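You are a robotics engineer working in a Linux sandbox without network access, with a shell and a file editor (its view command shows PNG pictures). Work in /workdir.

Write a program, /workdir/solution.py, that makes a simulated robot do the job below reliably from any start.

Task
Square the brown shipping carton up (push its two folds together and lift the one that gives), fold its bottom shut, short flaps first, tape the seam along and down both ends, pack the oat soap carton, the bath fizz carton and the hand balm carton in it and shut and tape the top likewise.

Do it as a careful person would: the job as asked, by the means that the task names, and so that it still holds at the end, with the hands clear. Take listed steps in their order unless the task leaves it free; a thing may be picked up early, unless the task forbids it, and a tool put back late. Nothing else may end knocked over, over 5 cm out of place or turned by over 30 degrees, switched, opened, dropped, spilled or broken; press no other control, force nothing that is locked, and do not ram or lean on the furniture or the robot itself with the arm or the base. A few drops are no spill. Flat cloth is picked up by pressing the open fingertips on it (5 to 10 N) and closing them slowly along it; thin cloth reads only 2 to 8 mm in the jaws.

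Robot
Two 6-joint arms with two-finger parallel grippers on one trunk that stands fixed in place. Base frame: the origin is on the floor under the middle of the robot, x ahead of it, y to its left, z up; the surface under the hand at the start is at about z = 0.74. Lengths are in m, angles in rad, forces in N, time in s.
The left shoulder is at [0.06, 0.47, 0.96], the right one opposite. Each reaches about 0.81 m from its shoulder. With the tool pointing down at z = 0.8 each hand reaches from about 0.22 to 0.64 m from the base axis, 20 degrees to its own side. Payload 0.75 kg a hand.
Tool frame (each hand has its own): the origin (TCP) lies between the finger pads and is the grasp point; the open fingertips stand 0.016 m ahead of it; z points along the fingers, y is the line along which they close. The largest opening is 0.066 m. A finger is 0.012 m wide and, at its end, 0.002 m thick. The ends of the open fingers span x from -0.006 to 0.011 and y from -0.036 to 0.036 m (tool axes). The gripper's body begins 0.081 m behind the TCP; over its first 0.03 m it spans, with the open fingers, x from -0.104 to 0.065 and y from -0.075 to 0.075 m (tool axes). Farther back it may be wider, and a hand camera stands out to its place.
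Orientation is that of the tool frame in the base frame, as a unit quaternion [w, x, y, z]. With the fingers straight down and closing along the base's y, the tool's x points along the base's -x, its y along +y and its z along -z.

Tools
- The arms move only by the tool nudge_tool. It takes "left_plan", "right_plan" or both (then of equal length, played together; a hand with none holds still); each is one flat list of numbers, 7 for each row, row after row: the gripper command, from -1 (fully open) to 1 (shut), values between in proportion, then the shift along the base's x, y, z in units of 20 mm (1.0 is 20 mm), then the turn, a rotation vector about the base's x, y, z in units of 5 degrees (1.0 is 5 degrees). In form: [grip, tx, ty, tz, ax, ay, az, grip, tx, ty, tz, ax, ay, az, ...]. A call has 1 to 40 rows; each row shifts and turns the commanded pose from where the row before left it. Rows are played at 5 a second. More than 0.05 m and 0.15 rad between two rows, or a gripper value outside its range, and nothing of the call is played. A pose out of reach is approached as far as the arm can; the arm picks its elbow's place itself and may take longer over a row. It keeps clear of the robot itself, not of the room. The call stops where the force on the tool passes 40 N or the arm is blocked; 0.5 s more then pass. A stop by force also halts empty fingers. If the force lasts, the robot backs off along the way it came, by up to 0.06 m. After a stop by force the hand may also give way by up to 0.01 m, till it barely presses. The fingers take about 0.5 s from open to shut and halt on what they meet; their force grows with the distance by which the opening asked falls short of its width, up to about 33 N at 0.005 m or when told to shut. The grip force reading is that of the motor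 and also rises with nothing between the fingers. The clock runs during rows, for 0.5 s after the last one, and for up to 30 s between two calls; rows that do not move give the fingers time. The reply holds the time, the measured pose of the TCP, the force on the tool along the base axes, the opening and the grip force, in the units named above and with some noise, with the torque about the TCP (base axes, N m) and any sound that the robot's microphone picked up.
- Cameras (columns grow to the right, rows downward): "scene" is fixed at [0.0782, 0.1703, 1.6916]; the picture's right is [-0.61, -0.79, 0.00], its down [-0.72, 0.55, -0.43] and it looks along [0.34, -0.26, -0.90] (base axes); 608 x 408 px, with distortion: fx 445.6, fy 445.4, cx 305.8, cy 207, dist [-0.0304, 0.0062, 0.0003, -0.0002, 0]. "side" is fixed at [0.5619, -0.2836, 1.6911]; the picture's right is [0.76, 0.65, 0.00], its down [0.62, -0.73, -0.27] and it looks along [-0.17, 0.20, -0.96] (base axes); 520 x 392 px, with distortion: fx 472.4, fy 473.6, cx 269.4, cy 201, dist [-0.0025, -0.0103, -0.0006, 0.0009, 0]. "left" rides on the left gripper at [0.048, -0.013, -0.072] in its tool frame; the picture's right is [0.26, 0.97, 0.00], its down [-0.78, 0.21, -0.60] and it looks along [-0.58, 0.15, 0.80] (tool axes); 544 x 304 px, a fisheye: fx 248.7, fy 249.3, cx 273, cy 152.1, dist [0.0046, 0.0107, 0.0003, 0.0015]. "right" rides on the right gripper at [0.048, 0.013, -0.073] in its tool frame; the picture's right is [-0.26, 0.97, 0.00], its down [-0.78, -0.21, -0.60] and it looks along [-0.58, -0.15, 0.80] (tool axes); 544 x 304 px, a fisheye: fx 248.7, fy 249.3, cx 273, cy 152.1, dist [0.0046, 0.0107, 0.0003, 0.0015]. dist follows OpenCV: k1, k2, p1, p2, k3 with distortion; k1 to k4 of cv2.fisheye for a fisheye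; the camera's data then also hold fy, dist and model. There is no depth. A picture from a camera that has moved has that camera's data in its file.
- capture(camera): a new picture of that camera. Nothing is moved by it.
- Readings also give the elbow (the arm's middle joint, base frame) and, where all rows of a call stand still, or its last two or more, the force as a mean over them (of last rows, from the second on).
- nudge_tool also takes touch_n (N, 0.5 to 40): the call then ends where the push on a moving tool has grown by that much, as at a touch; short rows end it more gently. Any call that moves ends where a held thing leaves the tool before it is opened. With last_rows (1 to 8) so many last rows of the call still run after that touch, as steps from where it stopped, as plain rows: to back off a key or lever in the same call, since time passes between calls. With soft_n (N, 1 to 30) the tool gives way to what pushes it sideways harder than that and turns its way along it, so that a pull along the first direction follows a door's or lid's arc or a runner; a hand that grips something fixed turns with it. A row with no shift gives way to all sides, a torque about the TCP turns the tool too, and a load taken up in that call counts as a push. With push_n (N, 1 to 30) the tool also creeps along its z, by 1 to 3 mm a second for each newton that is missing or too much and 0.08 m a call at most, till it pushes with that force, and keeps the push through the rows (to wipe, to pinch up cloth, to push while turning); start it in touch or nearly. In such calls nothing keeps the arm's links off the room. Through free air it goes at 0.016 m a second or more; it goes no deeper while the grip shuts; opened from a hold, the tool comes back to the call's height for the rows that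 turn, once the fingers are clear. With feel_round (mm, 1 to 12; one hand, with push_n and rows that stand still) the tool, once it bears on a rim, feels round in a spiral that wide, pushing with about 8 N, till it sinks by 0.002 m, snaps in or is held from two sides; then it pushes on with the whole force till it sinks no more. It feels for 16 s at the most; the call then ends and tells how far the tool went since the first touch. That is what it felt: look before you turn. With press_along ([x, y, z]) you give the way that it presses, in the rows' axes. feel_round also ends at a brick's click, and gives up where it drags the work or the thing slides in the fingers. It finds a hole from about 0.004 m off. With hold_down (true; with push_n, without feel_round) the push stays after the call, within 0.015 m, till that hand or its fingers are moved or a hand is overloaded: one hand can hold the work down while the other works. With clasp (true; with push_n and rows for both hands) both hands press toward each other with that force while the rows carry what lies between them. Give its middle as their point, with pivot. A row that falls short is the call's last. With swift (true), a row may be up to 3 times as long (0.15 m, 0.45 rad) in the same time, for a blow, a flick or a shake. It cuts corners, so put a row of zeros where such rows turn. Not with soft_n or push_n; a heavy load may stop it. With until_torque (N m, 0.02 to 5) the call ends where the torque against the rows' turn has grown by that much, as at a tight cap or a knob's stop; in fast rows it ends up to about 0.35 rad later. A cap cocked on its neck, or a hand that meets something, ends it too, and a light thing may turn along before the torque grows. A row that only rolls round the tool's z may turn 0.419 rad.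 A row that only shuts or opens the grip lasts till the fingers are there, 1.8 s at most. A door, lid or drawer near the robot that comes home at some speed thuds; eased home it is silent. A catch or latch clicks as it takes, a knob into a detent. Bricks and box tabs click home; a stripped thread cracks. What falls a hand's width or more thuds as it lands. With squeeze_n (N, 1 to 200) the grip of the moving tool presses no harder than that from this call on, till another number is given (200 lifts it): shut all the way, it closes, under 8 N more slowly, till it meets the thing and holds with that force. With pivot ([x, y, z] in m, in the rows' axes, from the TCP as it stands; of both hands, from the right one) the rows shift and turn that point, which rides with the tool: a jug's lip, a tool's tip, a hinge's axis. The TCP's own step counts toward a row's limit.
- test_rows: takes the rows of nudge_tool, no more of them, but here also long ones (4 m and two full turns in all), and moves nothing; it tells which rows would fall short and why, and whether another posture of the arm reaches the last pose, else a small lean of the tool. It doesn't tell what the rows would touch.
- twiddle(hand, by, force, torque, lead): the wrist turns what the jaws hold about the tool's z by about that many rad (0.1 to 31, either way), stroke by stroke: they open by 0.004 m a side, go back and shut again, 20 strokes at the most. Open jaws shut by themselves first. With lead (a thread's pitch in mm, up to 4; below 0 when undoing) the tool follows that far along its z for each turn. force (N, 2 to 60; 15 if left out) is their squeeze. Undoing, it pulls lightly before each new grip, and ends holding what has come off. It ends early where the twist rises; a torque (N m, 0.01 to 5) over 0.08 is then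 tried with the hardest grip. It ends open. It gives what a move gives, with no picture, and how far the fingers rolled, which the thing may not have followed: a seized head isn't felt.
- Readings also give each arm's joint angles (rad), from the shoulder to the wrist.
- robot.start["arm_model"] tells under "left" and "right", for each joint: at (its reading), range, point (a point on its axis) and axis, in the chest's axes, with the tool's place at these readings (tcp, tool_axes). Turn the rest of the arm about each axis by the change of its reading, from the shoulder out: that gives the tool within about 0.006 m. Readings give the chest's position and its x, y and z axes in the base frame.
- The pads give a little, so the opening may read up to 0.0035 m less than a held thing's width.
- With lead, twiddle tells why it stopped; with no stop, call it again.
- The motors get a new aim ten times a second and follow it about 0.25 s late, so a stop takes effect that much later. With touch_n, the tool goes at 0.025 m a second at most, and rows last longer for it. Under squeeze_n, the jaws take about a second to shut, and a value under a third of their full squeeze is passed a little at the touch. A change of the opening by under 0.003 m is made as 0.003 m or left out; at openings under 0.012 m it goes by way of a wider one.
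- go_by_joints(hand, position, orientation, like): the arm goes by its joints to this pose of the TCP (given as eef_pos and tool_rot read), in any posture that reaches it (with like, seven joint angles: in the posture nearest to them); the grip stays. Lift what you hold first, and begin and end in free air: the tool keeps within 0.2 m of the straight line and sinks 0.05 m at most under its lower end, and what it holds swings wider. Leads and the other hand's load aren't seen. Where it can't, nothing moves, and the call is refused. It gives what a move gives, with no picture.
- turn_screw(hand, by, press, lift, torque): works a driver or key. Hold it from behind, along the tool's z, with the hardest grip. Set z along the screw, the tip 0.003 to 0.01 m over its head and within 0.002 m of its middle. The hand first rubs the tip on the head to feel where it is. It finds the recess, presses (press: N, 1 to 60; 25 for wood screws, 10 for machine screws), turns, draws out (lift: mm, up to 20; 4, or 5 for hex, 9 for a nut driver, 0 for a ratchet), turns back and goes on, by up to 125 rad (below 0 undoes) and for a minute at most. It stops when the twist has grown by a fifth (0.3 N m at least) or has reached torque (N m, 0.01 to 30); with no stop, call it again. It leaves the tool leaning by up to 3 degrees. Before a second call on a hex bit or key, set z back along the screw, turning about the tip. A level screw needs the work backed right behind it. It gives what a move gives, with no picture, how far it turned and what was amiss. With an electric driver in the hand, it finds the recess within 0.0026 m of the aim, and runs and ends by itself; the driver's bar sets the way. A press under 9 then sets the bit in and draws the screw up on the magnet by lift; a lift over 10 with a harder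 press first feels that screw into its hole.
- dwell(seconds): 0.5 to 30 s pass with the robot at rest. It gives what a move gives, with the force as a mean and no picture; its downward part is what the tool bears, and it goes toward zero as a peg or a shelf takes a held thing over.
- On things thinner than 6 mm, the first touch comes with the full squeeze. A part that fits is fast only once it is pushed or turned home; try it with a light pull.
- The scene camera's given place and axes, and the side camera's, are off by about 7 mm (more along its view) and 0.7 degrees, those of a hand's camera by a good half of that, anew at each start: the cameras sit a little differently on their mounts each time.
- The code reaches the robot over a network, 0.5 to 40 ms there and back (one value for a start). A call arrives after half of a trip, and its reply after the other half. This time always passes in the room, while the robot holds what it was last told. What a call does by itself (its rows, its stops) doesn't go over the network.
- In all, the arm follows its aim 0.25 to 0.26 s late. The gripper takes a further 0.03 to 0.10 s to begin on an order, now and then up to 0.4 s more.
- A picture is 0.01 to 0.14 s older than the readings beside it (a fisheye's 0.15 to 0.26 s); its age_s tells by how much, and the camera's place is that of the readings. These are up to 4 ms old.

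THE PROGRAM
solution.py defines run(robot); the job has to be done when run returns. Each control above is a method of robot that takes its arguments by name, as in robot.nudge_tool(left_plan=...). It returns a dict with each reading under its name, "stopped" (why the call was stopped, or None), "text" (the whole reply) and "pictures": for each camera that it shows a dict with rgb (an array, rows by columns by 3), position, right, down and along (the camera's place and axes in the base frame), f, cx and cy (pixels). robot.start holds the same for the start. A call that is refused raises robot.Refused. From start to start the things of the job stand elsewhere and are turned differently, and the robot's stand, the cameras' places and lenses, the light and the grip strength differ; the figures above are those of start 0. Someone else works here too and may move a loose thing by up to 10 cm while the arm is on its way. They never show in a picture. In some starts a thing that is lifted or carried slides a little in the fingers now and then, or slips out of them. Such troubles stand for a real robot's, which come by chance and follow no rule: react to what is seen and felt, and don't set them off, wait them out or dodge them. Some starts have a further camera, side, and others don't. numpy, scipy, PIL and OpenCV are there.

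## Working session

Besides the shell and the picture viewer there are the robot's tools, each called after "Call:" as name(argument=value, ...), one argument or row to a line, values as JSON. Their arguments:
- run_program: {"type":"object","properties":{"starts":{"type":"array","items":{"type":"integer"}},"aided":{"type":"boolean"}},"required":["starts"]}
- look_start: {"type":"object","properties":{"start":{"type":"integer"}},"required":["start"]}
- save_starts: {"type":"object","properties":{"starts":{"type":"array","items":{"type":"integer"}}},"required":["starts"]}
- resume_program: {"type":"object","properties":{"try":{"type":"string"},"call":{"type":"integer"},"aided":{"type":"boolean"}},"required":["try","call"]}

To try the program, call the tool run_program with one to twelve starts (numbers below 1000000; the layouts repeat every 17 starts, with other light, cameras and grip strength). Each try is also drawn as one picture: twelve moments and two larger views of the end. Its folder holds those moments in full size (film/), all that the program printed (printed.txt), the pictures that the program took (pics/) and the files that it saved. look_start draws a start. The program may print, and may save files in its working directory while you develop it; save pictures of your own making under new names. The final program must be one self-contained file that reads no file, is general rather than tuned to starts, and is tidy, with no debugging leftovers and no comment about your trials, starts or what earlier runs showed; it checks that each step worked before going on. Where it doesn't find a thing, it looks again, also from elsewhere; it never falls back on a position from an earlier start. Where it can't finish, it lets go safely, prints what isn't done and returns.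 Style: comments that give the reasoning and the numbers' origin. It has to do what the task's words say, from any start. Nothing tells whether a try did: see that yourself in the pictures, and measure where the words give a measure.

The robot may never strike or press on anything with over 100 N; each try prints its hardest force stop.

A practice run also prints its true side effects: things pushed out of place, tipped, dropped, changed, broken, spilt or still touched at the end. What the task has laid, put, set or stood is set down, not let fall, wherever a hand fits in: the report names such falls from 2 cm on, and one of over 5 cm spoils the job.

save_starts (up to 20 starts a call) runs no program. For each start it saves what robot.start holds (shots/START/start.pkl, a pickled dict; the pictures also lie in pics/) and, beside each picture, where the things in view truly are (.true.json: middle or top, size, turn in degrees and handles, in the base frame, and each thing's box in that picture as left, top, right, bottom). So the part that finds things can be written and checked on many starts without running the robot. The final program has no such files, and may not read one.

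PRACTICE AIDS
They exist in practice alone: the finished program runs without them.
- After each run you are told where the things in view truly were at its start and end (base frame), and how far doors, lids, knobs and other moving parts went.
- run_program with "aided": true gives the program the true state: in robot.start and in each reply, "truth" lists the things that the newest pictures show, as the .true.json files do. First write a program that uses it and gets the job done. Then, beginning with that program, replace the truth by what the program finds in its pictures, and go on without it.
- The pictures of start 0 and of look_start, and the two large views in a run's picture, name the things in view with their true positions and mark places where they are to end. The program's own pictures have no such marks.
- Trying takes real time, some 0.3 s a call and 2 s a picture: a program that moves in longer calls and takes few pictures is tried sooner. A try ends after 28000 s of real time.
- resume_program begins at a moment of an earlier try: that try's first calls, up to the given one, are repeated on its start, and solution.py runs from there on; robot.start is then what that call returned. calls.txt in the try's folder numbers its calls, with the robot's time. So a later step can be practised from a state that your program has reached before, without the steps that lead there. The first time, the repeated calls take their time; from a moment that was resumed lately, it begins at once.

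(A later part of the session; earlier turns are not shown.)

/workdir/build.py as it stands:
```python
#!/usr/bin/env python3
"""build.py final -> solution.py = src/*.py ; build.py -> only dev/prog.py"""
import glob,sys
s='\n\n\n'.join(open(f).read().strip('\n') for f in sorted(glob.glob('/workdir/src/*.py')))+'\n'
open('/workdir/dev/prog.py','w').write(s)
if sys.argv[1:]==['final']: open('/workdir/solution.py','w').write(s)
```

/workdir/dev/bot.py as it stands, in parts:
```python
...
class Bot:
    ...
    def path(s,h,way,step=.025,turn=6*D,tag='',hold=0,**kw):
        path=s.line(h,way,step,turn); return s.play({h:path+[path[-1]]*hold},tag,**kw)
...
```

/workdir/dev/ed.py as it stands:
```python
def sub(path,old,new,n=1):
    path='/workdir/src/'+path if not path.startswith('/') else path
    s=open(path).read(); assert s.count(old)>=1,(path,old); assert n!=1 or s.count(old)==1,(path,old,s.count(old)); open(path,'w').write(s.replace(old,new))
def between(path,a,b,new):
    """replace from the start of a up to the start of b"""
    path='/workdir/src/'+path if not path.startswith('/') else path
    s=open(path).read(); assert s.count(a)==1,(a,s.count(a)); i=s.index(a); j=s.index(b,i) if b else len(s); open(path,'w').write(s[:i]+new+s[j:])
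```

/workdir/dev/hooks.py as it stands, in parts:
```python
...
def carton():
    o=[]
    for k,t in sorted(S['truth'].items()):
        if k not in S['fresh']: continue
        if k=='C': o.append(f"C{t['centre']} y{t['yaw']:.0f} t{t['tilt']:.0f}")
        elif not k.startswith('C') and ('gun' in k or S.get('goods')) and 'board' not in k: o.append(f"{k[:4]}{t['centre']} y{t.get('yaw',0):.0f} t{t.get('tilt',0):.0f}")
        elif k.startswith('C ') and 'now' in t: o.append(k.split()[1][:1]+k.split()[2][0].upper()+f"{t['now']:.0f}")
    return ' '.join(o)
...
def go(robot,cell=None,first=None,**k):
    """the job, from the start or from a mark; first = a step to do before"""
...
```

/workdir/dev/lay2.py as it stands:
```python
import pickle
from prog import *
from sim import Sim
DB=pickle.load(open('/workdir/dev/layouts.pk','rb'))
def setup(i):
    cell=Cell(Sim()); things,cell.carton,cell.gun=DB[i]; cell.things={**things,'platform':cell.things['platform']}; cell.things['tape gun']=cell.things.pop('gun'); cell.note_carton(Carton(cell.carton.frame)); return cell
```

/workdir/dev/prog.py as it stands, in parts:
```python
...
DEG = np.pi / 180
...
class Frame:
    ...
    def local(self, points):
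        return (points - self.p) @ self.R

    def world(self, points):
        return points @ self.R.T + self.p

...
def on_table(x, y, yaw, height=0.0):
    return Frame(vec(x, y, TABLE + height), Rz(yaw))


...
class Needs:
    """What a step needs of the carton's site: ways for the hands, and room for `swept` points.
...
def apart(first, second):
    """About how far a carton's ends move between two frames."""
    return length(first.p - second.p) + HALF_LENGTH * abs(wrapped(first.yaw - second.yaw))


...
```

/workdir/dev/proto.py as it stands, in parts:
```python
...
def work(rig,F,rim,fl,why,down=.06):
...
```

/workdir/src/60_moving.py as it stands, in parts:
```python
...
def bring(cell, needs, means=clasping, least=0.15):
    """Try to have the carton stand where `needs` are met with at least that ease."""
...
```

```bash
cd /workdir && python - <<'EOF'
import sys; sys.path.insert(0,'/workdir/dev')
from ed import *
between('60_moving.py','def choose_site(','def bring(','''def search_site(cell, needs, means):
    """A site with good ease that is not needlessly far, and its ease: by trying at random,
    first round the usual site and then ever closer round the best one."""
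    here, best = cell.carton.frame, (-np.inf, None, None)
    outline = here.local(cell.carton.outline())
    for k, scale in enumerate([*[1.2] * 100, *np.geomspace(1, 0.1, 250)]):
        near = needs.usual if k < 100 else best[1]
        x, y, yaw = (*near.p[:2], near.yaw) + scale * cell.random.normal(size=3) * (0.03, 0.05, 12 * DEG)
        site = on_table(x, y, here.yaw if means is dragging else yaw)
        floor = best[0] + apart(here, site)
        ease = cell.ease(needs, site, floor) if floor < 1 else floor
        if ease > floor:
            # The way there needs only half as much ease as the work.
            passed = [here.local(between(here, site, part).world(outline)) for part in (0.5, 0.75)]
            ease = min(ease, 2 * cell.ease(Needs(means(cell, site), np.vstack(passed)), here, floor / 2))
        if ease > floor:
            best = ease - apart(here, site), site, ease
    return best[1:]


def choose_site(cell, needs, means):
    """The search can get stuck in a poor place; then it starts over."""
    results = [search_site(cell, needs, means)]
    while len(results) < 5 and results[-1][1] < 0.6:
        results.append(search_site(cell, needs, means))
    return max(results, key=lambda result: result[1])


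''')
EOF
./build.py; (time (python dev/sites.py 0 1 2 3 4 5 6 7 8 > /tmp/s1.txt & python dev/sites.py 9 10 11 12 13 14 15 16 > /tmp/s2.txt; wait); cat /tmp/s1.txt /tmp/s2.txt)
```

```text
0: sq>(361 -92 -85) 1.00   roll(361 -92 -85) 1.00   close>(345 -102 -45) 1.00   turn>(348 -114 -85) 1.00   close>(380 -127 -37) 1.00   8s
1: sq(404 -140 -52) -0.32 C-platf:-0.3 C-leafl:0.6 [best 0.37] dr(404 -140 -52) 0.80   sq>(413 -143 -59) 1.00   roll(413 -143 -59) 0.84   close>(365 -150 -36) 1.00   turn>(365 -150 -82) 1.00   close>(378 -148 -37) 1.00   8s
2: sq(314 -236 -69) -2.14 C-platf:-2.1 r1.1-tape :0.5 l0.1-platf:0.6 [best -0.32] dr(314 -236 -69) 1.00   sq>(366 -235 -76) 0.71   roll(366 -235 -76) 1.00   close>(349 -167 -33) 1.00   turn>(345 -257 -92) 1.00   close>(380 -166 -32) 0.83   13s
3: sq>(402 -147 -111) 0.90   roll(402 -147 -111) 0.83   close>(365 -146 -36) 1.00   turn>(365 -145 -82) 1.00   close>(376 -145 -38) 1.00   6s
4: sq>(459 -195 -84) 0.92   roll(459 -195 -84) 1.00   close>(363 -154 -35) 1.00   turn>(370 -184 -81) 1.00   close>(385 -155 -34) 1.00   10s
5: sq>(397 -222 -85) 1.00   roll(397 -222 -85) 1.00   close>(354 -162 -35) 1.00   turn>(347 -174 -85) 1.00   close>(376 -145 -38) 1.00   8s
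6: sq(359 -246 -78) 0.75   roll(359 -246 -78) 1.00   close>(347 -166 -34) 1.00   turn>(341 -261 -93) 1.00   close>(386 -155 -34) 1.00   7s
7: sq>(383 -196 -102) 1.00   roll(383 -196 -102) 1.00   close>(354 -162 -35) 1.00   turn>(352 -194 -85) 1.00   close>(381 -150 -36) 1.00   8s
8: sq(402 -78 -75) 0.92   roll(402 -78 -75) 1.00   close>(343 -112 -47) 1.00   turn>(346 -112 -86) 1.00   close>(350 -113 -50) 1.00   4s
9: sq>(405 -157 -95) 1.00   roll>(407 -159 -103) 1.00   close>(362 -153 -35) 1.00   turn>(391 -154 -103) 1.00   close>(386 -156 -33) 1.00   9s
10: sq>(430 -151 -95) 1.00   roll(430 -151 -95) 1.00   close>(365 -146 -36) 1.00   turn>(365 -145 -82) 1.00   close>(376 -145 -38) 1.00   7s
11: sq(441 -160 -120) -1.29 l0.2q2:-1.3 C-leafl:0.2 C-board:0.5 [best -0.36] dr>(384 -169 -120) 0.43 l0.2-bath :0.4  sq>(344 -215 -93) 0.71   roll(344 -215 -93) 1.00   close>(348 -167 -34) 1.00   turn>(346 -236 -88) 1.00   close>(378 -149 -37) 1.00   30s
12: sq>(365 -232 -101) 0.66   roll(365 -232 -101) 1.00   close>(350 -163 -35) 1.00   turn>(348 -163 -85) 1.00   close>(376 -145 -38) 1.00   8s
13: sq>(421 -152 -105) 1.00   roll>(418 -165 -105) 1.00   close>(363 -151 -36) 1.00   turn>(373 -185 -81) 1.00   close>(379 -147 -36) 1.00   9s
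14: sq>(401 -158 -113) 0.55   roll(401 -158 -113) 0.58   close>(364 -146 -36) 1.00   turn>(354 -260 -93) 1.00   close>(384 -154 -34) 1.00   11s
15: sq(341 -115 -116) -2.25 C-platf:-2.2 r1.1-platf:-1.4 C-leafl:0.4 [best -0.57] dr>(346 -131 -116) 0.61   sq>(348 -129 -95) 1.00   roll(348 -129 -95) 0.85   close>(346 -146 -34) 1.00   turn>(353 -150 -84) 1.00   close>(353 -119 -48) 1.00   12s
16: sq>(354 -202 -96) 1.00   roll(354 -202 -96) 1.00   close>(345 -162 -36) 1.00   turn>(342 -219 -87) 1.00   close>(375 -146 -39) 1.00   8s
real	1m35.020s
user	2m47.274s
sys	0m0.106s
```

```bash
cd /workdir && cat > solution.py <<'EOF'
import sys; sys.path.insert(0,'/workdir/dev')
from hooks import *
def run(robot): go(robot,goods=1,patience=3)
EOF
```

```text
(no output)
```

Call:
run_program(
  starts=[0,13,2],
  aided=true,
)

```text
start 0: the program ran to its end; ended at 1692 s after 1109 calls; force stops 1, the hardest at 41 N; side effects: carton left is still touched; ct gun is still touched; picture: runs/064_start0/film.png
truly, at the start (base frame, m): brown shipping carton middle [0.375, -0.056, 0.742], turned -86.0 degrees; oat soap carton middle [0.446, 0.166, 0.764], turned 67.0 degrees; brown shipping carton inside top [0.331, -0.059, 0.818], turned -86.0 degrees; bath fizz carton middle [0.377, 0.212, 0.768], turned 67.0 degrees; hand balm carton middle [0.301, 0.239, 0.765], turned 67.0 degrees; green work board middle [0.377, 0.207, 0.744], turned 67.0 degrees; brown shipping carton left wall middle [0.373, -0.021, 0.748], turned to 2.0 degrees (shut 90.0, open 0.0); brown shipping carton left bottom flap middle [0.288, -0.027, 0.748], turned to 0.0 degrees (shut 90.0, open 0.0); brown shipping carton left top flap middle [0.458, -0.015, 0.748], turned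 to 0.0 degrees (shut 90.0, open 0.0); brown shipping carton front bottom flap middle [0.287, -0.062, 0.742], turned to 0.0 degrees (shut 90.0, open 0.0); brown shipping carton back bottom flap middle [0.297, -0.212, 0.751], turned to 0.0 degrees (shut 90.0, open 0.0); brown shipping carton front top flap middle [0.464, -0.05, 0.742], turned to 0.0 degrees (shut 90.0, open 0.0); brown shipping carton back wall middle [0.386, -0.206, 0.751], turned to 178.0 degrees (shut 90.0, open 0.0); brown shipping carton back top flap middle [0.475, -0.199, 0.751], turned to 0.0 degrees (shut 90.0, open 0.0)
truly, at the end (base frame, m): brown shipping carton middle [0.345, 0.036, 0.792], turned -32.0 degrees; oat soap carton middle [0.301, 0.004, 0.762], turned -120.0 degrees; brown shipping carton inside top [0.305, -0.03, 0.748], turned -32.0 degrees; bath fizz carton middle [0.34, -0.034, 0.766], turned -120.0 degrees; hand balm carton middle [0.305, -0.024, 0.799], turned 60.0 degrees; brown shipping carton right top flap middle [0.369, -0.07, 0.839], turned to 90.0 degrees (shut 90.0, open 0.0); red tape gun middle [0.226, -0.031, 1.015], turned -71.0 degrees; brown shipping carton front top flap middle [0.325, 0.003, 0.843], turned to 90.3 degrees (shut 90.0, open 0.0); brown shipping carton back top flap middle [0.289, -0.065, 0.843], turned to 90.2 degrees (shut 90.0, open 0.0); brown shipping carton back wall middle [0.269, -0.097, 0.792], turned to 91.8 degrees (shut 90.0, open 0.0); brown shipping carton left top flap middle [0.245, 0.009, 0.839], turned to 90.2 degrees (shut 90.0, open 0.0); brown shipping carton front bottom flap middle [0.325, 0.003, 0.742], turned to 90.0 degrees (shut 90.0, open 0.0); brown shipping carton back bottom flap middle [0.289, -0.065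, 0.742], turned to 90.0 degrees (shut 90.0, open 0.0); brown shipping carton left bottom flap middle [0.245, 0.009, 0.745], turned to 89.7 degrees (shut 90.0, open 0.0); brown shipping carton left wall middle [0.212, 0.028, 0.792], turned to 88.2 degrees (shut 90.0, open 0.0); carton leaflet middle [0.718, -0.1, 0.873], turned -80.0 degrees
truly, parts that move: brown shipping carton left wall turns from 90 (shut) to 0 (open) degrees: 2 at the start, 2 to 135 on the way, 88.2 at the end; brown shipping carton left bottom flap turns from 90 (shut) to 0 (open) degrees: 0 at the start, 0 to 157.6 on the way, 89.7 at the end; brown shipping carton left top flap turns from 90 (shut) to 0 (open) degrees: 0 at the start, -0.7 to 157 on the way, 90.2 at the end; brown shipping carton front bottom flap turns from 90 (shut) to 0 (open) degrees: 0 at the start, -1 to 90.5 on the way, 90 at the end; brown shipping carton back bottom flap turns from 90 (shut) to 0 (open) degrees: 0 at the start, -0.4 to 90.4 on the way, 90 at the end; brown shipping carton front top flap turns from 90 (shut) to 0 (open) degrees: 0 at the start, 0 to 90.6 on the way, 90.3 at the end; brown shipping carton back wall turns from 90 (shut) to 0 (open) degrees: 178 at the start, 45 to 178 on the way, 91.8 at the end; brown shipping carton back top flap turns from 90 (shut) to 0 (open) degrees: 0 at the start, -3.7 to 90.9 on the way, 90.2 at the end
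[#271 t405] While taping: the right hand does not bear on what it should
[#274 t413] While taping: something holds the right hand back
[#321 t479] Trouble while closing its bottom: the tape does not cover the seam and both ends
[#859 t1263] While taping: the right hand does not bear on what it should
[#860 t1266] While taping: the right hand does not bear on what it should
[#863 t1275] While taping: the right hand does not bear on what it should
[#896 t1340] Trouble while closing its top: the tape was not heard to be cut
[#986 t1489] Trouble while closing its top: stopped in row 8 (right hand): the force on the tool passed its limit at 41 N (the readings are from after the stop); the commanded pose is now the measured one
[#1072 t1616] While taping: the right hand does not bear on what it should
[#1073 t1619] While taping: the right hand does not bear on what it should
[#1076 t1628] While taping: the right hand does not bear on what it should
[#1079 t1641] While taping: the right hand does not bear on what it should
[#1108 t1692] Trouble while closing its top: the tape was not heard to be cut
stopped at 1109
calls 1109 t 1692 wall 1776

start 13: the program ran to its end; ended at 341 s after 253 calls; force stops 0; side effects: none; picture: runs/064_start13/film.png
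truly, at the start (base frame, m): oat soap carton middle [0.352, 0.143, 0.764], turned -63.0 degrees; brown shipping carton inside top [0.427, -0.095, 0.818], turned -104.0 degrees; bath fizz carton middle [0.432, 0.166, 0.768], turned -63.0 degrees; hand balm carton middle [0.501, 0.207, 0.765], turned -63.0 degrees; brown shipping carton back bottom flap middle [0.347, -0.229, 0.751], turned to 0.0 degrees (shut 90.0, open 0.0); brown shipping carton front bottom flap middle [0.384, -0.084, 0.742], turned to 0.0 degrees (shut 90.0, open 0.0); brown shipping carton back wall middle [0.433, -0.251, 0.751], turned to 178.0 degrees (shut 90.0, open 0.0); brown shipping carton left bottom flap middle [0.397, -0.051, 0.748], turned to 0.0 degrees (shut 90.0, open 0.0); brown shipping carton left wall middle [0.479, -0.072, 0.748], turned to 2.0 degrees (shut 90.0, open 0.0); green work board middle [0.427, 0.17, 0.744], turned -63.0 degrees; brown shipping carton back top flap middle [0.519, -0.273, 0.751], turned to 0.0 degrees (shut 90.0, open 0.0); brown shipping carton front top flap middle [0.556, -0.128, 0.742], turned to 0.0 degrees (shut 90.0, open 0.0); brown shipping carton left top flap middle [0.561, -0.093, 0.748], turned to 0.0 degrees (shut 90.0, open 0.0)
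truly, at the end (base frame, m): brown shipping carton middle [0.432, -0.148, 0.742], turned -102.0 degrees; oat soap carton middle [0.352, 0.143, 0.764], turned -63.0 degrees; brown shipping carton inside top [0.388, -0.139, 0.818], turned -102.0 degrees; bath fizz carton middle [0.432, 0.166, 0.768], turned -63.0 degrees; hand balm carton middle [0.501, 0.207, 0.765], turned -63.0 degrees; brown shipping carton back top flap middle [0.509, -0.212, 0.888], turned to 0.0 degrees (shut 90.0, open 0.0); brown shipping carton back wall middle [0.422, -0.193, 0.888], turned to 107.9 degrees (shut 90.0, open 0.0); brown shipping carton right top flap middle [0.486, -0.298, 0.814], turned to -0.0 degrees (shut 90.0, open 0.0); brown shipping carton back bottom flap middle [0.335, -0.174, 0.888], turned to 0.0 degrees (shut 90.0, open 0.0); brown shipping carton right wall middle [0.403, -0.28, 0.815], turned to 72.1 degrees (shut 90.0, open 0.0); brown shipping carton left bottom flap middle [0.368, -0.043, 0.816], turned to 0.0 degrees (shut 90.0, open 0.0); brown shipping carton left wall middle [0.451, -0.062, 0.816], turned to 72.1 degrees (shut 90.0, open 0.0); brown shipping carton right bottom flap middle [0.32, -0.262, 0.814], turned to -0.0 degrees (shut 90.0, open 0.0); brown shipping carton left top flap middle [0.534, -0.08, 0.816], turned to 0.0 degrees (shut 90.0, open 0.0); brown shipping carton front top flap middle [0.519, -0.168, 0.742], turned to 0.0 degrees (shut 90.0, open 0.0); red tape gun middle [0.453, -0.524, 0.769], turned -6.0 degrees
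truly, parts that move: brown shipping carton back bottom flap turns from 90 (shut) to 0 (open) degrees: 0 at the start, 0 to 0 on the way, 0 at the end; brown shipping carton front bottom flap turns from 90 (shut) to 0 (open) degrees: 0 at the start, 0 to 0.2 on the way, 0.1 at the end; brown shipping carton back wall turns from 90 (shut) to 0 (open) degrees: 178 at the start, 45 to 178 on the way, 107.9 at the end; brown shipping carton left bottom flap turns from 90 (shut) to 0 (open) degrees: 0 at the start, 0 to 0 on the way, 0 at the end; brown shipping carton left wall turns from 90 (shut) to 0 (open) degrees: 2 at the start, 2 to 135 on the way, 72.1 at the end; brown shipping carton back top flap turns from 90 (shut) to 0 (open) degrees: 0 at the start, 0 to 0 on the way, 0 at the end; brown shipping carton front top flap turns from 90 (shut) to 0 (open) degrees: 0 at the start, 0 to 0 on the way, 0 at the end; brown shipping carton left top flap turns from 90 (shut) to 0 (open) degrees: 0 at the start, 0 to 0 on the way, 0 at the end
[#192 t256] Trouble while standing it on its top: cannot find the carton
[#212 t279] Trouble while closing its bottom: cannot find the carton
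[#232 t306] Trouble while closing its bottom: cannot find the carton
[#252 t335] Trouble while closing its bottom: cannot find the carton
stopped at 253
calls 253 t 335 wall 293

start 2: the program ran to its end; ended at 967 s after 682 calls; force stops 0; side effects: none; picture: runs/064_start2/film.png
truly, at the start (base frame, m): brown shipping carton middle [0.308, -0.238, 0.742], turned -69.0 degrees; oat soap carton middle [0.34, 0.063, 0.764], turned -76.0 degrees; brown shipping carton inside top [0.267, -0.254, 0.818], turned -69.0 degrees; bath fizz carton middle [0.423, 0.069, 0.768], turned -76.0 degrees; hand balm carton middle [0.499, 0.093, 0.765], turned -76.0 degrees; brown shipping carton back top flap middle [0.444, -0.347, 0.751], turned to 0.0 degrees (shut 90.0, open 0.0); brown shipping carton back wall middle [0.361, -0.378, 0.751], turned to 178.0 degrees (shut 90.0, open 0.0); green work board middle [0.42, 0.073, 0.744], turned -76.0 degrees; brown shipping carton front top flap middle [0.392, -0.207, 0.742], turned to 0.0 degrees (shut 90.0, open 0.0); brown shipping carton back bottom flap middle [0.278, -0.409, 0.751], turned to 0.0 degrees (shut 90.0, open 0.0); brown shipping carton left top flap middle [0.376, -0.175, 0.748], turned to 0.0 degrees (shut 90.0, open 0.0); carton leaflet middle [0.664, -0.302, 0.873], turned -95.0 degrees; brown shipping carton left wall middle [0.296, -0.205, 0.748], turned to 2.0 degrees (shut 90.0, open 0.0); brown shipping carton front bottom flap middle [0.225, -0.269, 0.742], turned to 0.0 degrees (shut 90.0, open 0.0); brown shipping carton left bottom flap middle [0.217, -0.235, 0.748], turned to 0.0 degrees (shut 90.0, open 0.0); red tape gun middle [0.328, -0.621, 0.769], turned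 7.0 degrees
truly, at the end (base frame, m): brown shipping carton middle [0.38, -0.256, 0.895], turned -96.0 degrees; oat soap carton middle [0.34, 0.063, 0.764], turned -76.0 degrees; brown shipping carton inside top [0.425, -0.261, 0.819], turned -96.0 degrees; bath fizz carton middle [0.423, 0.069, 0.768], turned -76.0 degrees; hand balm carton middle [0.499, 0.093, 0.765], turned -76.0 degrees; brown shipping carton left top flap middle [0.307, -0.14, 0.818], turned to 1.4 degrees (shut 90.0, open 0.0); brown shipping carton front top flap middle [0.292, -0.247, 0.896], turned to -0.6 degrees (shut 90.0, open 0.0); brown shipping carton right top flap middle [0.284, -0.36, 0.819], turned to 1.3 degrees (shut 90.0, open 0.0); brown shipping carton left wall middle [0.392, -0.148, 0.818], turned to 87.8 degrees (shut 90.0, open 0.0); brown shipping carton right wall middle [0.369, -0.37, 0.819], turned to 87.8 degrees (shut 90.0, open 0.0); brown shipping carton front bottom flap middle [0.431, -0.261, 0.857], turned to 90.3 degrees (shut 90.0, open 0.0); brown shipping carton left bottom flap middle [0.434, -0.19, 0.82], turned to 90.0 degrees (shut 90.0, open 0.0); brown shipping carton back top flap middle [0.292, -0.252, 0.743], turned to 1.2 degrees (shut 90.0, open 0.0); brown shipping carton back bottom flap middle [0.43, -0.267, 0.78], turned to 90.3 degrees (shut 90.0, open 0.0); brown shipping carton back wall middle [0.38, -0.262, 0.742], turned to 92.2 degrees (shut 90.0, open 0.0); green work board middle [0.42, 0.073, 0.744], turned -76.0 degrees
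truly, parts that move: brown shipping carton back top flap turns from 90 (shut) to 0 (open) degrees: 0 at the start, -2.3 to 2.3 on the way, 1.2 at the end; brown shipping carton back wall turns from 90 (shut) to 0 (open) degrees: 178 at the start, 45 to 178 on the way, 92.2 at the end; brown shipping carton front top flap turns from 90 (shut) to 0 (open) degrees: 0 at the start, -0.9 to 9.9 on the way, -0.6 at the end; brown shipping carton back bottom flap turns from 90 (shut) to 0 (open) degrees: 0 at the start, 0 to 90.4 on the way, 90.3 at the end; brown shipping carton left top flap turns from 90 (shut) to 0 (open) degrees: 0 at the start, -0.2 to 1.4 on the way, 1.4 at the end; brown shipping carton left wall turns from 90 (shut) to 0 (open) degrees: 2 at the start, 2 to 135 on the way, 87.8 at the end; brown shipping carton front bottom flap turns from 90 (shut) to 0 (open) degrees: 0 at the start, 0 to 90.5 on the way, 90.3 at the end; brown shipping carton left bottom flap turns from 90 (shut) to 0 (open) degrees: 0 at the start, 0 to 158.1 on the way, 90 at the end
[#268 t359] Trouble while closing its bottom: the hands have no room there
[#641 t908] Trouble while turning it over: cannot find the carton
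[#661 t931] Trouble while packing the oat soap carton: cannot find the carton
[#681 t961] Trouble while packing the oat soap carton: cannot find the carton
stopped at 682
calls 682 t 961 wall 846
```

```bash
cd /workdir; ls -la --time-style=full-iso runs/064_start*/log.txt runs/064_start*/v0003* 2>/dev/null | cut -c30-; cat > st <<'EOF'
#!/bin/bash
# st run [lo hi]: compact log (no travel, no looks), optionally between call numbers
d=$(ls -d /workdir/runs/${1:-}* | tail -1)
awk -v lo=${2:-0} -v hi=${3:-99999} '/^#/{n=substr($1,2)+0} n>=lo&&n<=hi' $d/log.txt | grep -v " go \| ca init\|nu init\|nu look\|nu stand_by\|^MARK" | sed 's/ the commanded pose is now the measured one//' | cut -c1-${W:-170}
EOF
grep -h "STEP\|PRINT\|find \|confirm" runs/064_start13/log.txt | cut -c1-200 | head -50
```

```text
05 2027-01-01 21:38:43.881956417 +0000 runs/064_start0/log.txt
03 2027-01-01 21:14:01.961893912 +0000 runs/064_start13/log.txt
19 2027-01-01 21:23:14.361917211 +0000 runs/064_start2/log.txt
STEP finding the things take_stock wall 0s
   find flat n18 (0.22, 1.1519173063162575) found 0.74 at [469 -112] -105.1 off [-38 69] -15.1 truth [6 1] -1.1 h0.6 skew 0.0 flaps [0 0 0 0] 1.7s
STEP squaring the carton up square wall 64s
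   confirm flat found 0.76 off [-0.9 -1.5] 0.6 truth [5 -1] -0.5
   find flat n2 (0.06,) found 0.74 at [424 -145] -104.5 off [-6 2] 0.6 truth [5 -1] -0.5 h1.6 skew 0.0 flaps [0 0 0 0] 0.2s
   confirm flat found 0.82 off [1.9 0.6] 0.0 truth [7 -1] -0.4
   find lying n2 (0.06,) found 0.75 at [425 -147] -104.6 off [-0 1] -0.2 truth [6 -0] -0.6 h1.7 skew 0.3 flaps [0 0 0 0] 0.2s
STEP standing it on its top roll wall 135s
   confirm lying found 0.81 off [-0.2 0.1] -0.1 truth [6 -0] -0.8
   find lying n2 (0.06,) found 0.69 at [424 -153] -103.2 off [-12 2] -1.5 truth [6 -0] -1.2 h0.4 skew 7.0 flaps [0 0 0 0] 0.2s
   confirm lying found 0.72 off [-1.0 -1.0] 0.2 truth [5 -1] -1.0
   find lying n2 (0.06,) found 0.72 at [424 -167] -101.7 off [0 1] 0.0 truth [6 -1] -0.7 h0.9 skew 7.6 flaps [0 0 0 0] 0.2s
   confirm lying found 0.82 off [-1.5 2.8] -0.0 truth [5 2] -0.7
   find bottom up n2 (0.06,) found 0.24 at [459 -154] -92.9 off [-29 50] 8.9 truth [1 -49] 9.1 h3.5 skew 7.3 flaps [0 0 0 0] 0.2s
   find bottom up n4 (0.12,) found 0.15 at [320 -129] -104.9 off [-26 -92] -3.1 truth [5 -190] -2.9 h2.6 skew -2.2 flaps [0 0 0 0] 0.4s
   find bottom up n6 (0.2,) found 0.14 at [558 23] -94.7 off [-223 110] 7.0 truth [-194 11] 7.3 h3.0 skew 8.2 flaps [0 0 0 0] 0.7s
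PRINT Trouble while standing it on its top: cannot find the carton
STEP closing its bottom recover wall 209s
   find bottom up n4 (0.12,) found 0.17 at [333 -154] -103.2 off [-4 -74] -1.4 truth [26 -173] -1.2 h4.4 skew 18.0 flaps [0 0 0 0] 0.4s
   find bottom up n4 (0.12,) found 0.17 at [333 -154] -103.2 off [-4 -74] -1.4 truth [26 -173] -1.2 h4.4 skew 18.0 flaps [0 0 0 0] 0.4s
   find bottom up n4 (0.12,) found 0.21 at [443 -203] -102.1 off [22 43] -0.4 truth [52 -55] -0.1 h1.8 skew -0.2 flaps [80 89 0 0] 0.5s
   find bottom up n4 (0.12,) found 0.20 at [398 -194] -102.6 off [21 -2] -0.8 truth [52 -101] -0.6 h-0.9 skew -0.1 flaps [61 51 0 0] 0.5s
   find bottom up n4 (0.12,) found 0.20 at [447 -205] -102.3 off [23 48] -0.5 truth [53 -50] -0.3 h1.6 skew 2.4 flaps [80 94 19 26] 0.5s
   find bottom up n4 (0.12,) found 0.23 at [375 -190] -102.6 off [23 -26] -0.9 truth [53 -124] -0.6 h-12.3 skew -2.1 flaps [89 92 100 92] 0.5s
   find bottom up n4 (0.12,) found 0.30 at [378 -191] -102.6 off [23 -22] -0.8 truth [53 -120] -0.6 h-5.4 skew 0.0 flaps [90 90 90 90] 0.3s
   find upright n4 (0.12,) found 0.14 at [443 -207] -102.2 off [25 44] -0.5 truth [55 100] -0.2 h2.7 skew -1.1 flaps [0 0 0 0] 0.5s
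   find bottom up n6 (0.2,) found 0.13 at [304 -363] -91.8 off [206 -60] 9.9 truth [236 -157] 10.2 h0.9 skew 13.5 flaps [0 0 0 0] 0.7s
   find bottom up n6 (0.2,) found 0.13 at [304 -363] -91.8 off [206 -60] 9.9 truth [236 -157] 10.2 h0.9 skew 13.5 flaps [0 0 0 0] 0.6s
   find bottom up n6 (0.2,) found 0.17 at [562 -376] -63.9 off [166 196] 37.8 truth [196 98] 38.1 h-3.5 skew -5.3 flaps [99 85 0 0] 0.8s
   find bottom up n6 (0.2,) found 0.17 at [323 -129] -97.0 off [-27 -89] 4.8 truth [4 -187] 5.0 h1.5 skew 1.7 flaps [57 60 0 0] 0.8s
   find bottom up n6 (0.2,) found 0.19 at [515 37] -141.2 off [-228 66] -39.4 truth [-198 -34] -39.2 h-8.6 skew 1.9 flaps [89 96 27 21] 0.8s
   find bottom up n6 (0.2,) found 0.19 at [534 35] -136.5 off [-230 84] -34.8 truth [-201 -15] -34.5 h-9.4 skew 4.6 flaps [89 91 90 92] 0.7s
   find bottom up n6 (0.2,) found 0.21 at [304 -370] -91.6 off [213 -58] 10.1 truth [243 -156] 10.4 h3.1 skew 16.4 flaps [90 90 90 90] 0.5s
   find upright n6 (0.2,) found 0.19 at [555 12] -93.8 off [-212 109] 8.0 truth [-182 164] 8.2 h0.2 skew -0.1 flaps [0 0 0 0] 0.7s
PRINT Trouble while closing its bottom: cannot find the carton
STEP closing its bottom recover wall 237s
   find bottom up n4 (0.12,) found 0.13 at [446 -266] -108.0 off [83 59] -6.3 truth [113 -39] -6.0 h-0.1 skew 7.0 flaps [0 0 0 0] 0.4s
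   find bottom up n4 (0.12,) found 0.13 at [446 -266] -108.0 off [83 59] -6.3 truth [113 -39] -6.0 h-0.1 skew 7.0 flaps [0 0 0 0] 0.4s
   find bottom up n4 (0.12,) found 0.18 at [376 -155] -99.5 off [-12 -32] 2.2 truth [18 -130] 2.5 h-2.5 skew -4.6 flaps [82 91 0 0] 0.5s
   find bottom up n4 (0.12,) found 0.18 at [378 -155] -100.5 off [-13 -30] 1.2 truth [18 -129] 1.5 h-2.7 skew -5.1 flaps [59 53 0 0] 0.5s
   find bottom up n4 (0.12,) found 0.17 at [471 -160] -93.6 off [-27 62] 8.1 truth [3 -36] 8.4 h3.9 skew 5.9 flaps [80 92 34 22] 0.4s
   find bottom up n4 (0.12,) found 0.26 at [372 -187] -100.3 off [20 -29] 1.4 truth [50 -128] 1.7 h-23.1 skew 4.1 flaps [90 90 95 93] 0.3s
   find bottom up n4 (0.12,) found 0.21 at [376 -147] -98.6 off [-20 -33] 3.2 truth [11 -132] 3.4 h-7.8 skew 3.1 flaps [90 90 90 90] 0.2s
   find upright n4 (0.12,) found 0.16 at [312 -132] -102.8 off [-21 -99] -1.1 truth [9 -43] -0.8 h-3.4 skew -2.2 flaps [0 0 0 0] 0.5s
   find bottom up n6 (0.2,) found 0.19 at [565 29] -95.2 off [-230 116] 6.5 truth [-201 16] 6.8 h3.1 skew 2.2 flaps [0 0 0 0] 0.7s
   find bottom up n6 (0.2,) found 0.19 at [565 29] -95.2 off [-230 116] 6.5 truth [-201 16] 6.8 h3.1 skew 2.2 flaps [0 0 0 0] 0.7s
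   find bottom up n6 (0.2,) found 0.23 at [227 -120] -100.7 off [-16 -184] 1.0 truth [15 -283] 1.3 h-1.4 skew 10.0 flaps [101 92 0 0] 0.8s
   find bottom up n6 (0.2,) found 0.21 at [590 24] -60.1 off [-230 142] 41.7 truth [-201 42] 41.9 h-4.4 skew 13.9 flaps [62 60 0 0] 0.9s
   find bottom up n6 (0.2,) found 0.21 at [517 42] -143.2 off [-234 66] -41.5 truth [-204 -33] -41.2 h-1.2 skew 9.9 flaps [84 102 32 25] 0.9s
   find bottom up n6 (0.2,) found 0.30 at [371 -187] -102.8 off [20 -30] -1.1 truth [50 -128] -0.8 h-25.0 skew 0.6 flaps [90 91 89 91] 0.7s
```

```bash
cd /workdir && W=230 ./st 064_start13 95 183 | grep -v "find\|confirm" | tail -32; grep -o "^#[0-9]* ca.*lW[0-9]*" runs/064_start13/log.txt | sed 's/ca.*t\([0-9]*\)   C/t\1 C/; s/ b[BTW].*lW/ lW/' | tail -42 | head -26 | tr '\n' ';'
```

```text
#95 nu prise_open:1451 t110 r[0.356 -0.403 0.747] e[-2 1 0][0 0 0] F[-0 0 -2] w0 
#96 nu prise_open:1452 t111 r[0.361 -0.393 0.748] e[0 0 2][0 -0 -0] F[-2 -0 1] w0 
#97 nu squeeze:1439 t112 l[0.455 -0.034 0.741] e[3 3 1][0 0 0] F[-1 13 7] w0 | r[0.361 -0.394 0.749] e[2 5 2][0 -0 0] F[-1 -7 0] w0 
#98 nu squeeze:1439 t114 l[0.456 -0.036 0.741] e[4 1 1][-0 -0 0] F[2 21 1] w0 | r[0.361 -0.395 0.749] e[2 4 3][0 -0 1] F[-5 -19 0] w0 
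#99 nu squeeze:1439 t117 l[0.457 -0.036 0.741] e[5 1 1][-1 -0 0] F[4 12 4] w0 | r[0.360 -0.385 0.799] e[-1 5 1][1 0 0] F[-1 -11 0] w0 
#100 nu square:1485 t125 l[0.454 -0.036 0.742] e[2 1 2][-0 -1 0] F[6 0 2] w0 | r[0.388 -0.274 0.891] e[-2 2 -1][-0 0 1] F[-1 -2 2] w0 
#101 nu square:1485 t127 l[0.454 -0.036 0.742] e[2 1 2][-0 -0 0] F[4 2 2] w0 | r[0.392 -0.265 0.892] e[-1 1 -2][-0 0 0] F[-1 -3 20] w0 
#102 nu bear:471 t128 r[0.392 -0.265 0.892] e[-1 1 -2][-0 0 0] F[-3 -4 21] w0 
#103 nu square:1489 t132 l[0.475 0.052 0.984] e[0 1 -6][0 1 0] F[-0 0 -1] w0 
#104 nu square:1490 t140 r[0.422 -0.150 0.850] e[-1 1 -0][-0 0 0] F[-5 -6 14] w0 
#105 nu square:1490 t142 r[0.422 -0.149 0.850] e[-1 2 -0][0 0 0] F[-2 -4 13] w0 
#106 nu square:1492 t148 r[0.377 -0.325 0.938] e[-1 -2 -4][0 0 -0] F[1 0 -1] w0 
#115 ca peek:47 t155   C[0.427, -0.142, 0.742] y-104 t0 bB0 bT0 bW90 fB0 lB0 lT0 lW90 rB-0 rT-0 rW90 bath[0.432, 0.166, 0.768] y-63 t0 hand[0.501, 0.207, 0.765] y-63 t0 oat [0.352, 0.143, 0.764] y-63 t0
STEP standing it on its top roll wall 135s
#124 nu shift:1353 t165 l[0.458 -0.023 0.826] e[0 1 1][0 -0 -0] F[-4 3 1] w0 | r[0.392 -0.274 0.824] e[-0 -2 -1][-0 0 0] F[0 -0 1] w0 
#125 nu shift:1354 t167 r[0.391 -0.272 0.823] e[-2 0 -2][-0 0 -0] F[0 -0 0] w0 
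#126 nu shift:1355 t169 l[0.444 -0.049 0.819] e[2 4 -6][0 0 0] F[4 -4 -1] w0 | r[0.396 -0.276 0.825] e[0 1 0][0 0 0] F[-1 -1 2] w0 
#127 nu shift:1356 t171 l[0.450 -0.014 0.898] e[-0 -0 -7][1 1 0] F[1 1 -2] w0 | r[0.389 -0.314 0.905] e[1 1 0][-0 0 -0] F[-0 0 -1] w0 
#144 nu shift:1353 t189 l[0.448 -0.039 0.827] e[-1 -2 2][0 -0 -0] F[-4 3 0] w0 | r[0.391 -0.290 0.825] e[-0 -2 -0][0 -0 -0] F[0 -0 1] w0 
#145 nu shift:1354 t190 l[0.451 -0.039 0.827] e[2 -1 2][-0 -1 -0] F[0 0 1] w0 | r[0.390 -0.289 0.825] e[-1 -0 -0][-0 1 -0] F[-2 -1 0] w0 
#146 nu shift:1355 t193 l[0.447 -0.063 0.824] e[4 4 -1][0 0 0] F[-2 2 1] w0 | r[0.396 -0.289 0.824] e[-1 1 -1][-0 0 0] F[0 -0 -0] w0 
#147 nu shift:1356 t195 l[0.454 -0.025 0.893] e[3 2 -12][0 1 0] F[0 -0 -2] w0 | r[0.390 -0.328 0.902] e[1 1 -3][-1 0 0] F[0 1 -1] w0 
#166 nu roll:1531 t217 l[0.430 -0.048 0.822] e[-1 -1 0][-0 -0 -0] F[-3 3 2] w0 | r[0.378 -0.299 0.821] e[-0 0 -1][-0 0 0] F[-1 -1 2] w0 
#167 nu roll:1532 t218 l[0.431 -0.048 0.821] e[0 -1 -1][0 0 0] F[-2 1 1] w0 
#168 nu roll:1533 t221 l[0.429 -0.062 0.821] e[1 -0 3][0 -0 0] F[0 9 2] w0 | r[0.380 -0.284 0.818] e[-1 0 -1][-0 0 0] F[-3 -8 2] w0 
#169 nu roll:1534 t227 l[0.405 -0.078 0.899] e[-22 -17 13][-1 -0 -2] F[-6 6 7] w0 | r[0.376 -0.276 0.896] e[-6 9 9][2 -0 2] F[-7 -7 18] w0 
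#170 nu roll:1535 t231 l[0.440 -0.009 0.979] e[2 3 -7][1 1 0] F[3 -2 -2] w0 | r[0.370 -0.334 0.985] e[-2 -0 -1][-0 0 -0] F[-0 -0 -2] w0 
#91 t103 C[0.426, -0.141, 0.742] y-104 t0 lW2;#110 t152 C[0.427, -0.142, 0.742] y-104 t0 lW90;#114 t155 C[0.427, -0.142, 0.742] y-104 t0 lW90;#115 t155 C[0.427, -0.142, 0.742] y-104 t0 lW90;#121 t162 C[0.427, -0.142, 0.742] y-104 t0 lW90;#123 t163 C[0.427, -0.142, 0.742] y-104 t0 lW90;#131 t175 C[0.425, -0.147, 0.742] y-102 t0 lW82;#135 t178 C[0.425, -0.147, 0.742] y-102 t0 lW82;#141 t186 C[0.425, -0.147, 0.742] y-102 t0 lW82;#143 t187 C[0.425, -0.147, 0.742] y-102 t0 lW82;#151 t198 C[0.426, -0.161, 0.742] y-101 t0 lW82;#155 t202 C[0.426, -0.161, 0.742] y-101 t0 lW82;#163 t214 C[0.426, -0.161, 0.742] y-101 t0 lW82;#165 t215 C[0.426, -0.161, 0.742] y-101 t0 lW82;#174 t236 C[0.432, -0.148, 0.742] y-102 t0 lW72;#180 t244 C[0.432, -0.148, 0.742] y-102 t0 lW72;#183 t246 C[0.432, -0.148, 0.742] y-102 t0 lW72;#186 t250 C[0.432, -0.148, 0.742] y-102 t0 lW72;#189 t253 C[0.432, -0.148, 0.742] y-102 t0 lW72;#192 t256 C[0.432, -0.148, 0.742] y-102 t0 lW72;#193 t256 C[0.432, -0.148, 0.742] y-102 t0 lW72;#197 t261 C[0.432, -0.148, 0.742] y-102 t0 lW72;#200 t264 C[0.432, -0.148, 0.742] y-102 t0 lW72;#203 t266 C[0.432, -0.148, 0.742] y-102 t0 lW72;#206 t269 C[0.432, -0.148, 0.742] y-102 t0 lW72;#209 t276 C[0.432, -0.148, 0.742] y-102 t0 lW72;
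```

View /workdir/runs/064_start13/film.png

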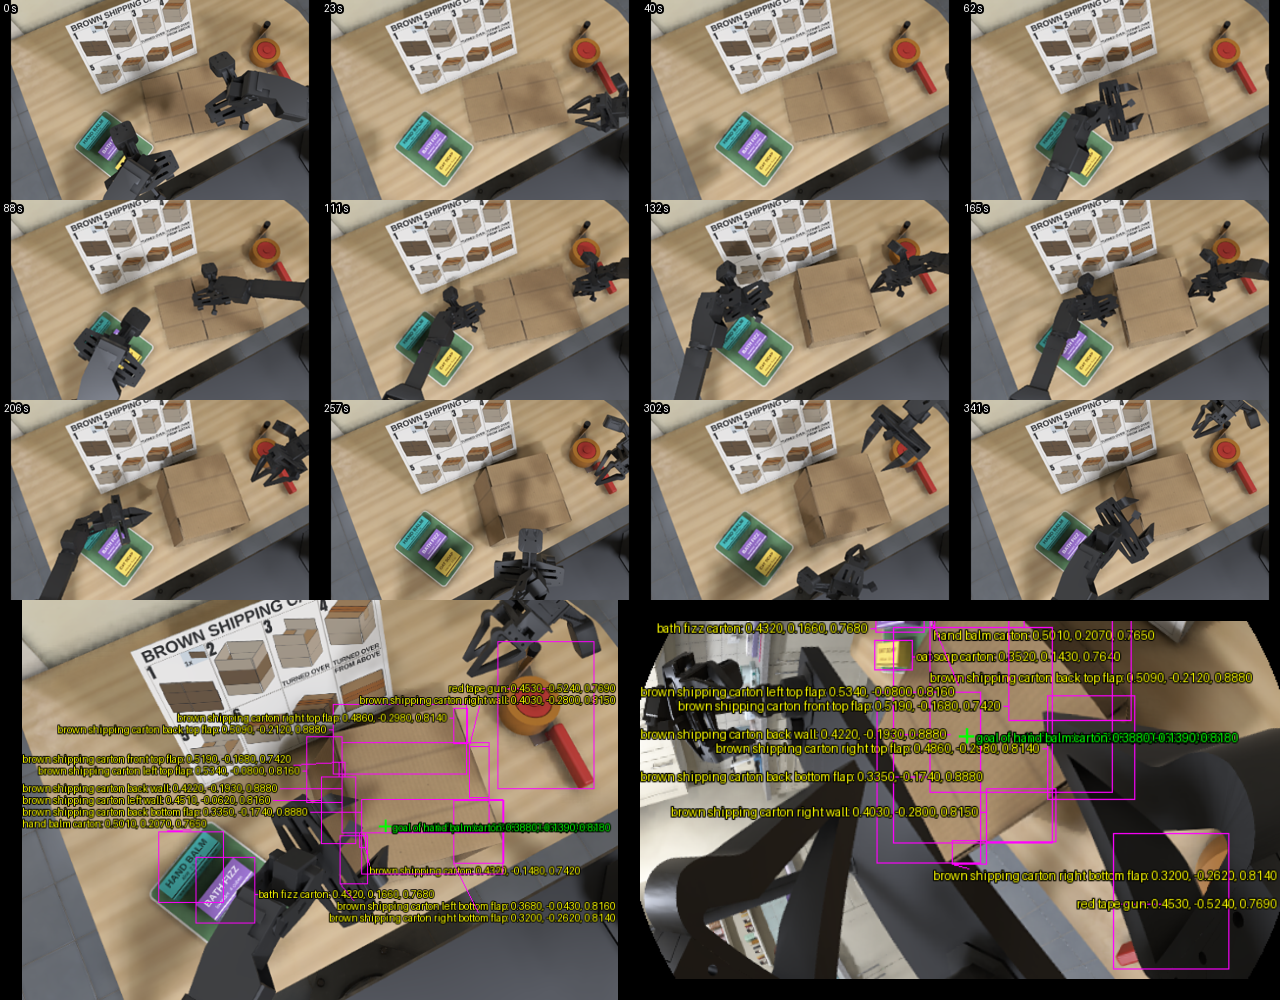

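```bash
cd /workdir && grep -h "STEP\|PRINT\|DID" runs/064_start2/log.txt | cut -c1-120; grep -n " roll:" runs/064_start2/log.txt runs/064_start0/log.txt | grep " nu " | cut -d: -f3- | cut -c1-170;  W=200 ./st 064_start2 225 270 | tail -22
```

```text
STEP finding the things take_stock wall 0s
STEP squaring the carton up square wall 62s
STEP standing it on its top roll wall 144s
STEP closing its bottom close wall 176s
PRINT Trouble while closing its bottom: the hands have no room there
STEP closing its bottom recover wall 292s
STEP closing its bottom close wall 306s
DID tuck
DID fold
DID fetch_gun
DID run_tape
STEP turning it over roll wall 670s
PRINT Trouble while turning it over: cannot find the carton
STEP packing the oat soap carton recover wall 786s
PRINT Trouble while packing the oat soap carton: cannot find the carton
STEP packing the oat soap carton recover wall 816s
PRINT Trouble while packing the oat soap carton: cannot find the carton
#132 nu roll:1531 t179 l[0.321 -0.101 0.822] e[-1 -1 -0][0 0 -0] F[-0 1 1] w0 | r[0.382 -0.350 0.822] e[-0 1 0][-0 -0 0] F[-2 1 1] w0 
#133 nu roll:1533 t181 l[0.324 -0.115 0.819] e[-2 0 0][0 0 -0] F[-3 12 -0] w0 | r[0.379 -0.338 0.818] e[0 -1 -1][-0 -0 -0] F[3 -10 1] w0 
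#134 nu roll:1534 t188 l[0.326 -0.115 0.897] e[1 -0 10][-1 -0 0] F[-4 13 8] w0 | r[0.379 -0.338 0.890] e[1 -2 4][0 0 -1] F[1 -10 8] w0 
#135 nu roll:1535 t192 l[0.315 -0.066 0.981] e[1 0 -6][0 0 -0] F[1 -3 -2] w0 | r[0.390 -0.386 0.983] e[-0 -1 -3][-0 0 -0] F[1 0 -2] w0 
#609 nu roll:1531 t859 l[0.366 -0.127 0.832] e[-1 -0 1][-0 -0 -0] F[-2 3 2] w0 | r[0.359 -0.385 0.831] e[-2 -1 -1][-0 0 0] F[-1 -0 2] w0 
#610 nu roll:1532 t860 l[0.367 -0.127 0.831] e[0 0 -0][0 -0 -0] F[-1 1 1] w0 | r[0.362 -0.384 0.830] e[2 0 -1][-0 -0 -0] F[-0 0 1] w0 
#611 nu roll:1532 t861 r[0.360 -0.384 0.831] e[-1 0 -1][0 0 0] F[-1 0 -1] w0 
#612 nu roll:1533 t863 l[0.370 -0.140 0.829] e[4 1 1][0 -0 0] F[0 9 0] w0 | r[0.360 -0.369 0.830] e[-1 0 1][0 -0 0] F[0 -10 2] w0 
#613 nu roll:1534 t871 l[0.367 -0.140 0.848] e[1 2 -15][1 1 0] F[2 4 -4] w0 | r[0.360 -0.368 0.862] e[-1 1 -0][0 0 0] F[-1 -7 -1] w0 
#614 nu roll:1534 t875 l[0.369 -0.141 0.832] e[2 0 2][-0 -0 0] F[-2 11 2] w0 | r[0.363 -0.371 0.830] e[2 -2 -1][-0 0 -0] F[-1 -9 0] w0 
#615 nu roll:1535 t879 l[0.369 -0.090 0.921] e[2 1 -9][1 0 1] F[2 -3 -2] w0 | r[0.359 -0.419 0.931] e[-1 0 0][0 1 0] F[-1 0 -2] w0 
#128 nu roll:1531 t175 l[0.333 0.042 0.819] e[-1 1 -3][1 0 -0] F[-1 2 2] w0 | r[0.360 -0.215 0.821] e[-1 -1 -1][-0 -0 0] F[-1 -0 2] w0 
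#129 nu roll:1532 t176 l[0.333 0.041 0.823] e[-1 -1 1][-0 -0 -0] F[-1 1 1] w0 
#130 nu roll:1532 t177 l[0.335 0.041 0.820] e[1 -0 -2][0 -0 0] F[0 -0 -2] w0 
#131 nu roll:1533 t180 l[0.337 0.027 0.819] e[1 0 0][0 0 0] F[-2 9 0] w0 | r[0.359 -0.200 0.818] e[-1 -0 -0][-0 -0 0] F[-1 -8 1] w0 
#132 nu roll:1534 t186 l[0.335 0.027 0.887] e[-1 0 1][-0 0 -0] F[-2 11 2] w0 | r[0.357 -0.199 0.884] e[-3 0 -2][-0 1 0] F[-1 -9 2] w0 
#133 nu roll:1535 t190 l[0.332 0.077 0.986] e[1 1 -1][0 0 0] F[2 -1 -2] w0 | r[0.364 -0.251 0.984] e[-1 -2 -2][-0 0 0] F[-1 1 -2] w0 
#509 nu roll:1531 t773 l[0.342 -0.016 0.830] e[-0 -0 -2][0 -0 -0] F[-1 1 2] w0 | r[0.377 -0.270 0.831] e[-0 0 -1][-0 -0 -0] F[-2 -1 0] w0 
#510 nu roll:1532 t775 l[0.342 -0.016 0.830] e[0 -0 -1][0 0 0] F[-0 1 -0] w0 
#511 nu roll:1533 t777 l[0.344 -0.030 0.830] e[-0 0 2][-0 0 0] F[-2 9 1] w0 | r[0.377 -0.256 0.828] e[2 0 -1][-0 -0 -0] F[4 -9 0] w0 
#512 nu roll:1534 t784 l[0.343 -0.029 0.855] e[-1 1 -8][1 1 0] F[0 5 -3] w0 | r[0.374 -0.255 0.860] e[-1 1 -3][-0 0 0] F[3 -7 -3] w0 
#513 nu roll:1534 t789 l[0.345 -0.028 0.831] e[1 2 1][-0 0 0] F[-2 10 2] w0 | r[0.374 -0.254 0.830] e[-1 1 -0][-0 -0 0] F[-2 -6 4] w0 
#514 nu roll:1535 t792 l[0.337 0.020 0.927] e[-0 1 -3][0 1 0] F[2 -1 -1] w0 | r[0.382 -0.306 0.928] e[-0 -1 -2][-0 0 0] F[-1 0 -1] w0 
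   confirm bottom up found 0.48 off [0.9 -0.7] 0.5 truth [5 4] 0.6
#233 nu shift:1353 t314 l[0.230 -0.108 0.826] e[-1 1 1][-0 0 0] F[1 4 0] w0 | r[0.457 -0.231 0.826] e[0 0 1][-0 -1 -0] F[1 1 0] w0 
#234 nu shift:1354 t315 l[0.231 -0.110 0.826] e[1 -1 1][-0 -0 0] F[0 1 0] w0 
#235 nu shift:1355 t317 l[0.236 -0.109 0.822] e[-16 -4 -3][0 -0 -2] F[-3 -2 3] w0 | r[0.445 -0.234 0.821] e[3 -5 -4][-1 1 -1] F[4 -1 -3] w0 
#236 nu shift:1356 t319 l[0.218 -0.082 0.895] e[-1 1 -10][1 -0 0] F[-0 -1 -1] w0 | r[0.476 -0.252 0.901] e[0 -1 -4][-0 0 0] F[0 0 -2] w0 
   find bottom up n2 (0.06,) found 0.78 at [344 -171] -30.8 off [-1 -5] 2.4 truth [2 5] 0.2 h0.6 skew 1.1 flaps [0 0 0 0] 0.2s
   confirm bottom up found 0.53 off [0.7 3.6] -0.1 truth [3 9] 0.1
#256 nu shift:1353 t343 l[0.236 -0.103 0.824] e[0 -1 -1][-0 0 0] F[-0 3 1] w0 | r[0.459 -0.235 0.825] e[2 -1 0][-0 -1 0] F[1 -1 1] w0 
#257 nu shift:1354 t345 r[0.456 -0.233 0.825] e[-1 1 -0][0 0 -0] F[-1 -0 0] w0 
#258 nu shift:1355 t347 l[0.238 -0.109 0.824] e[-14 -5 -1][0 -1 -2] F[-3 -2 2] w0 | r[0.445 -0.235 0.821] e[3 -5 -4][-0 1 -2] F[6 0 -1] w0 
#259 nu shift:1356 t349 l[0.216 -0.081 0.897] e[-3 2 -8][1 0 0] F[0 -1 -2] w0 | r[0.472 -0.251 0.900] e[-3 0 -5][-0 1 -0] F[-0 0 -2] w0 
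   find bottom up n2 (0.06,) found 0.81 at [341 -175] -30.8 off [-0 -10] 2.6 truth [5 4] 0.2 h-0.1 skew 4.1 flaps [0 0 0 0] 0.2s
PRINT Trouble while closing its bottom: the hands have no room there
#269 ca peek:47 t359   C[0.295, -0.242, 0.866] y-31 t90 bB0 bT1 bW93 fB0 lB8 lT-0 lW87 rB1 rT0 rW87 bath[0.423, 0.069, 0.768] y-76 t0 cart[0.664, -0.302, 0.873] y-95 t0 hand[0.499, 0.093, 0.765] y-76 
STEP closing its bottom recover wall 292s
#270 nu back_off:2065 t361 l[0.182 -0.053 1.024] e[-2 -1 -3][1 0 -0] F[2 -4 0] w66 | r[0.479 -0.244 1.069] e[-0 -1 1][0 -1 0] F[-5 -0 -1] w66 
```

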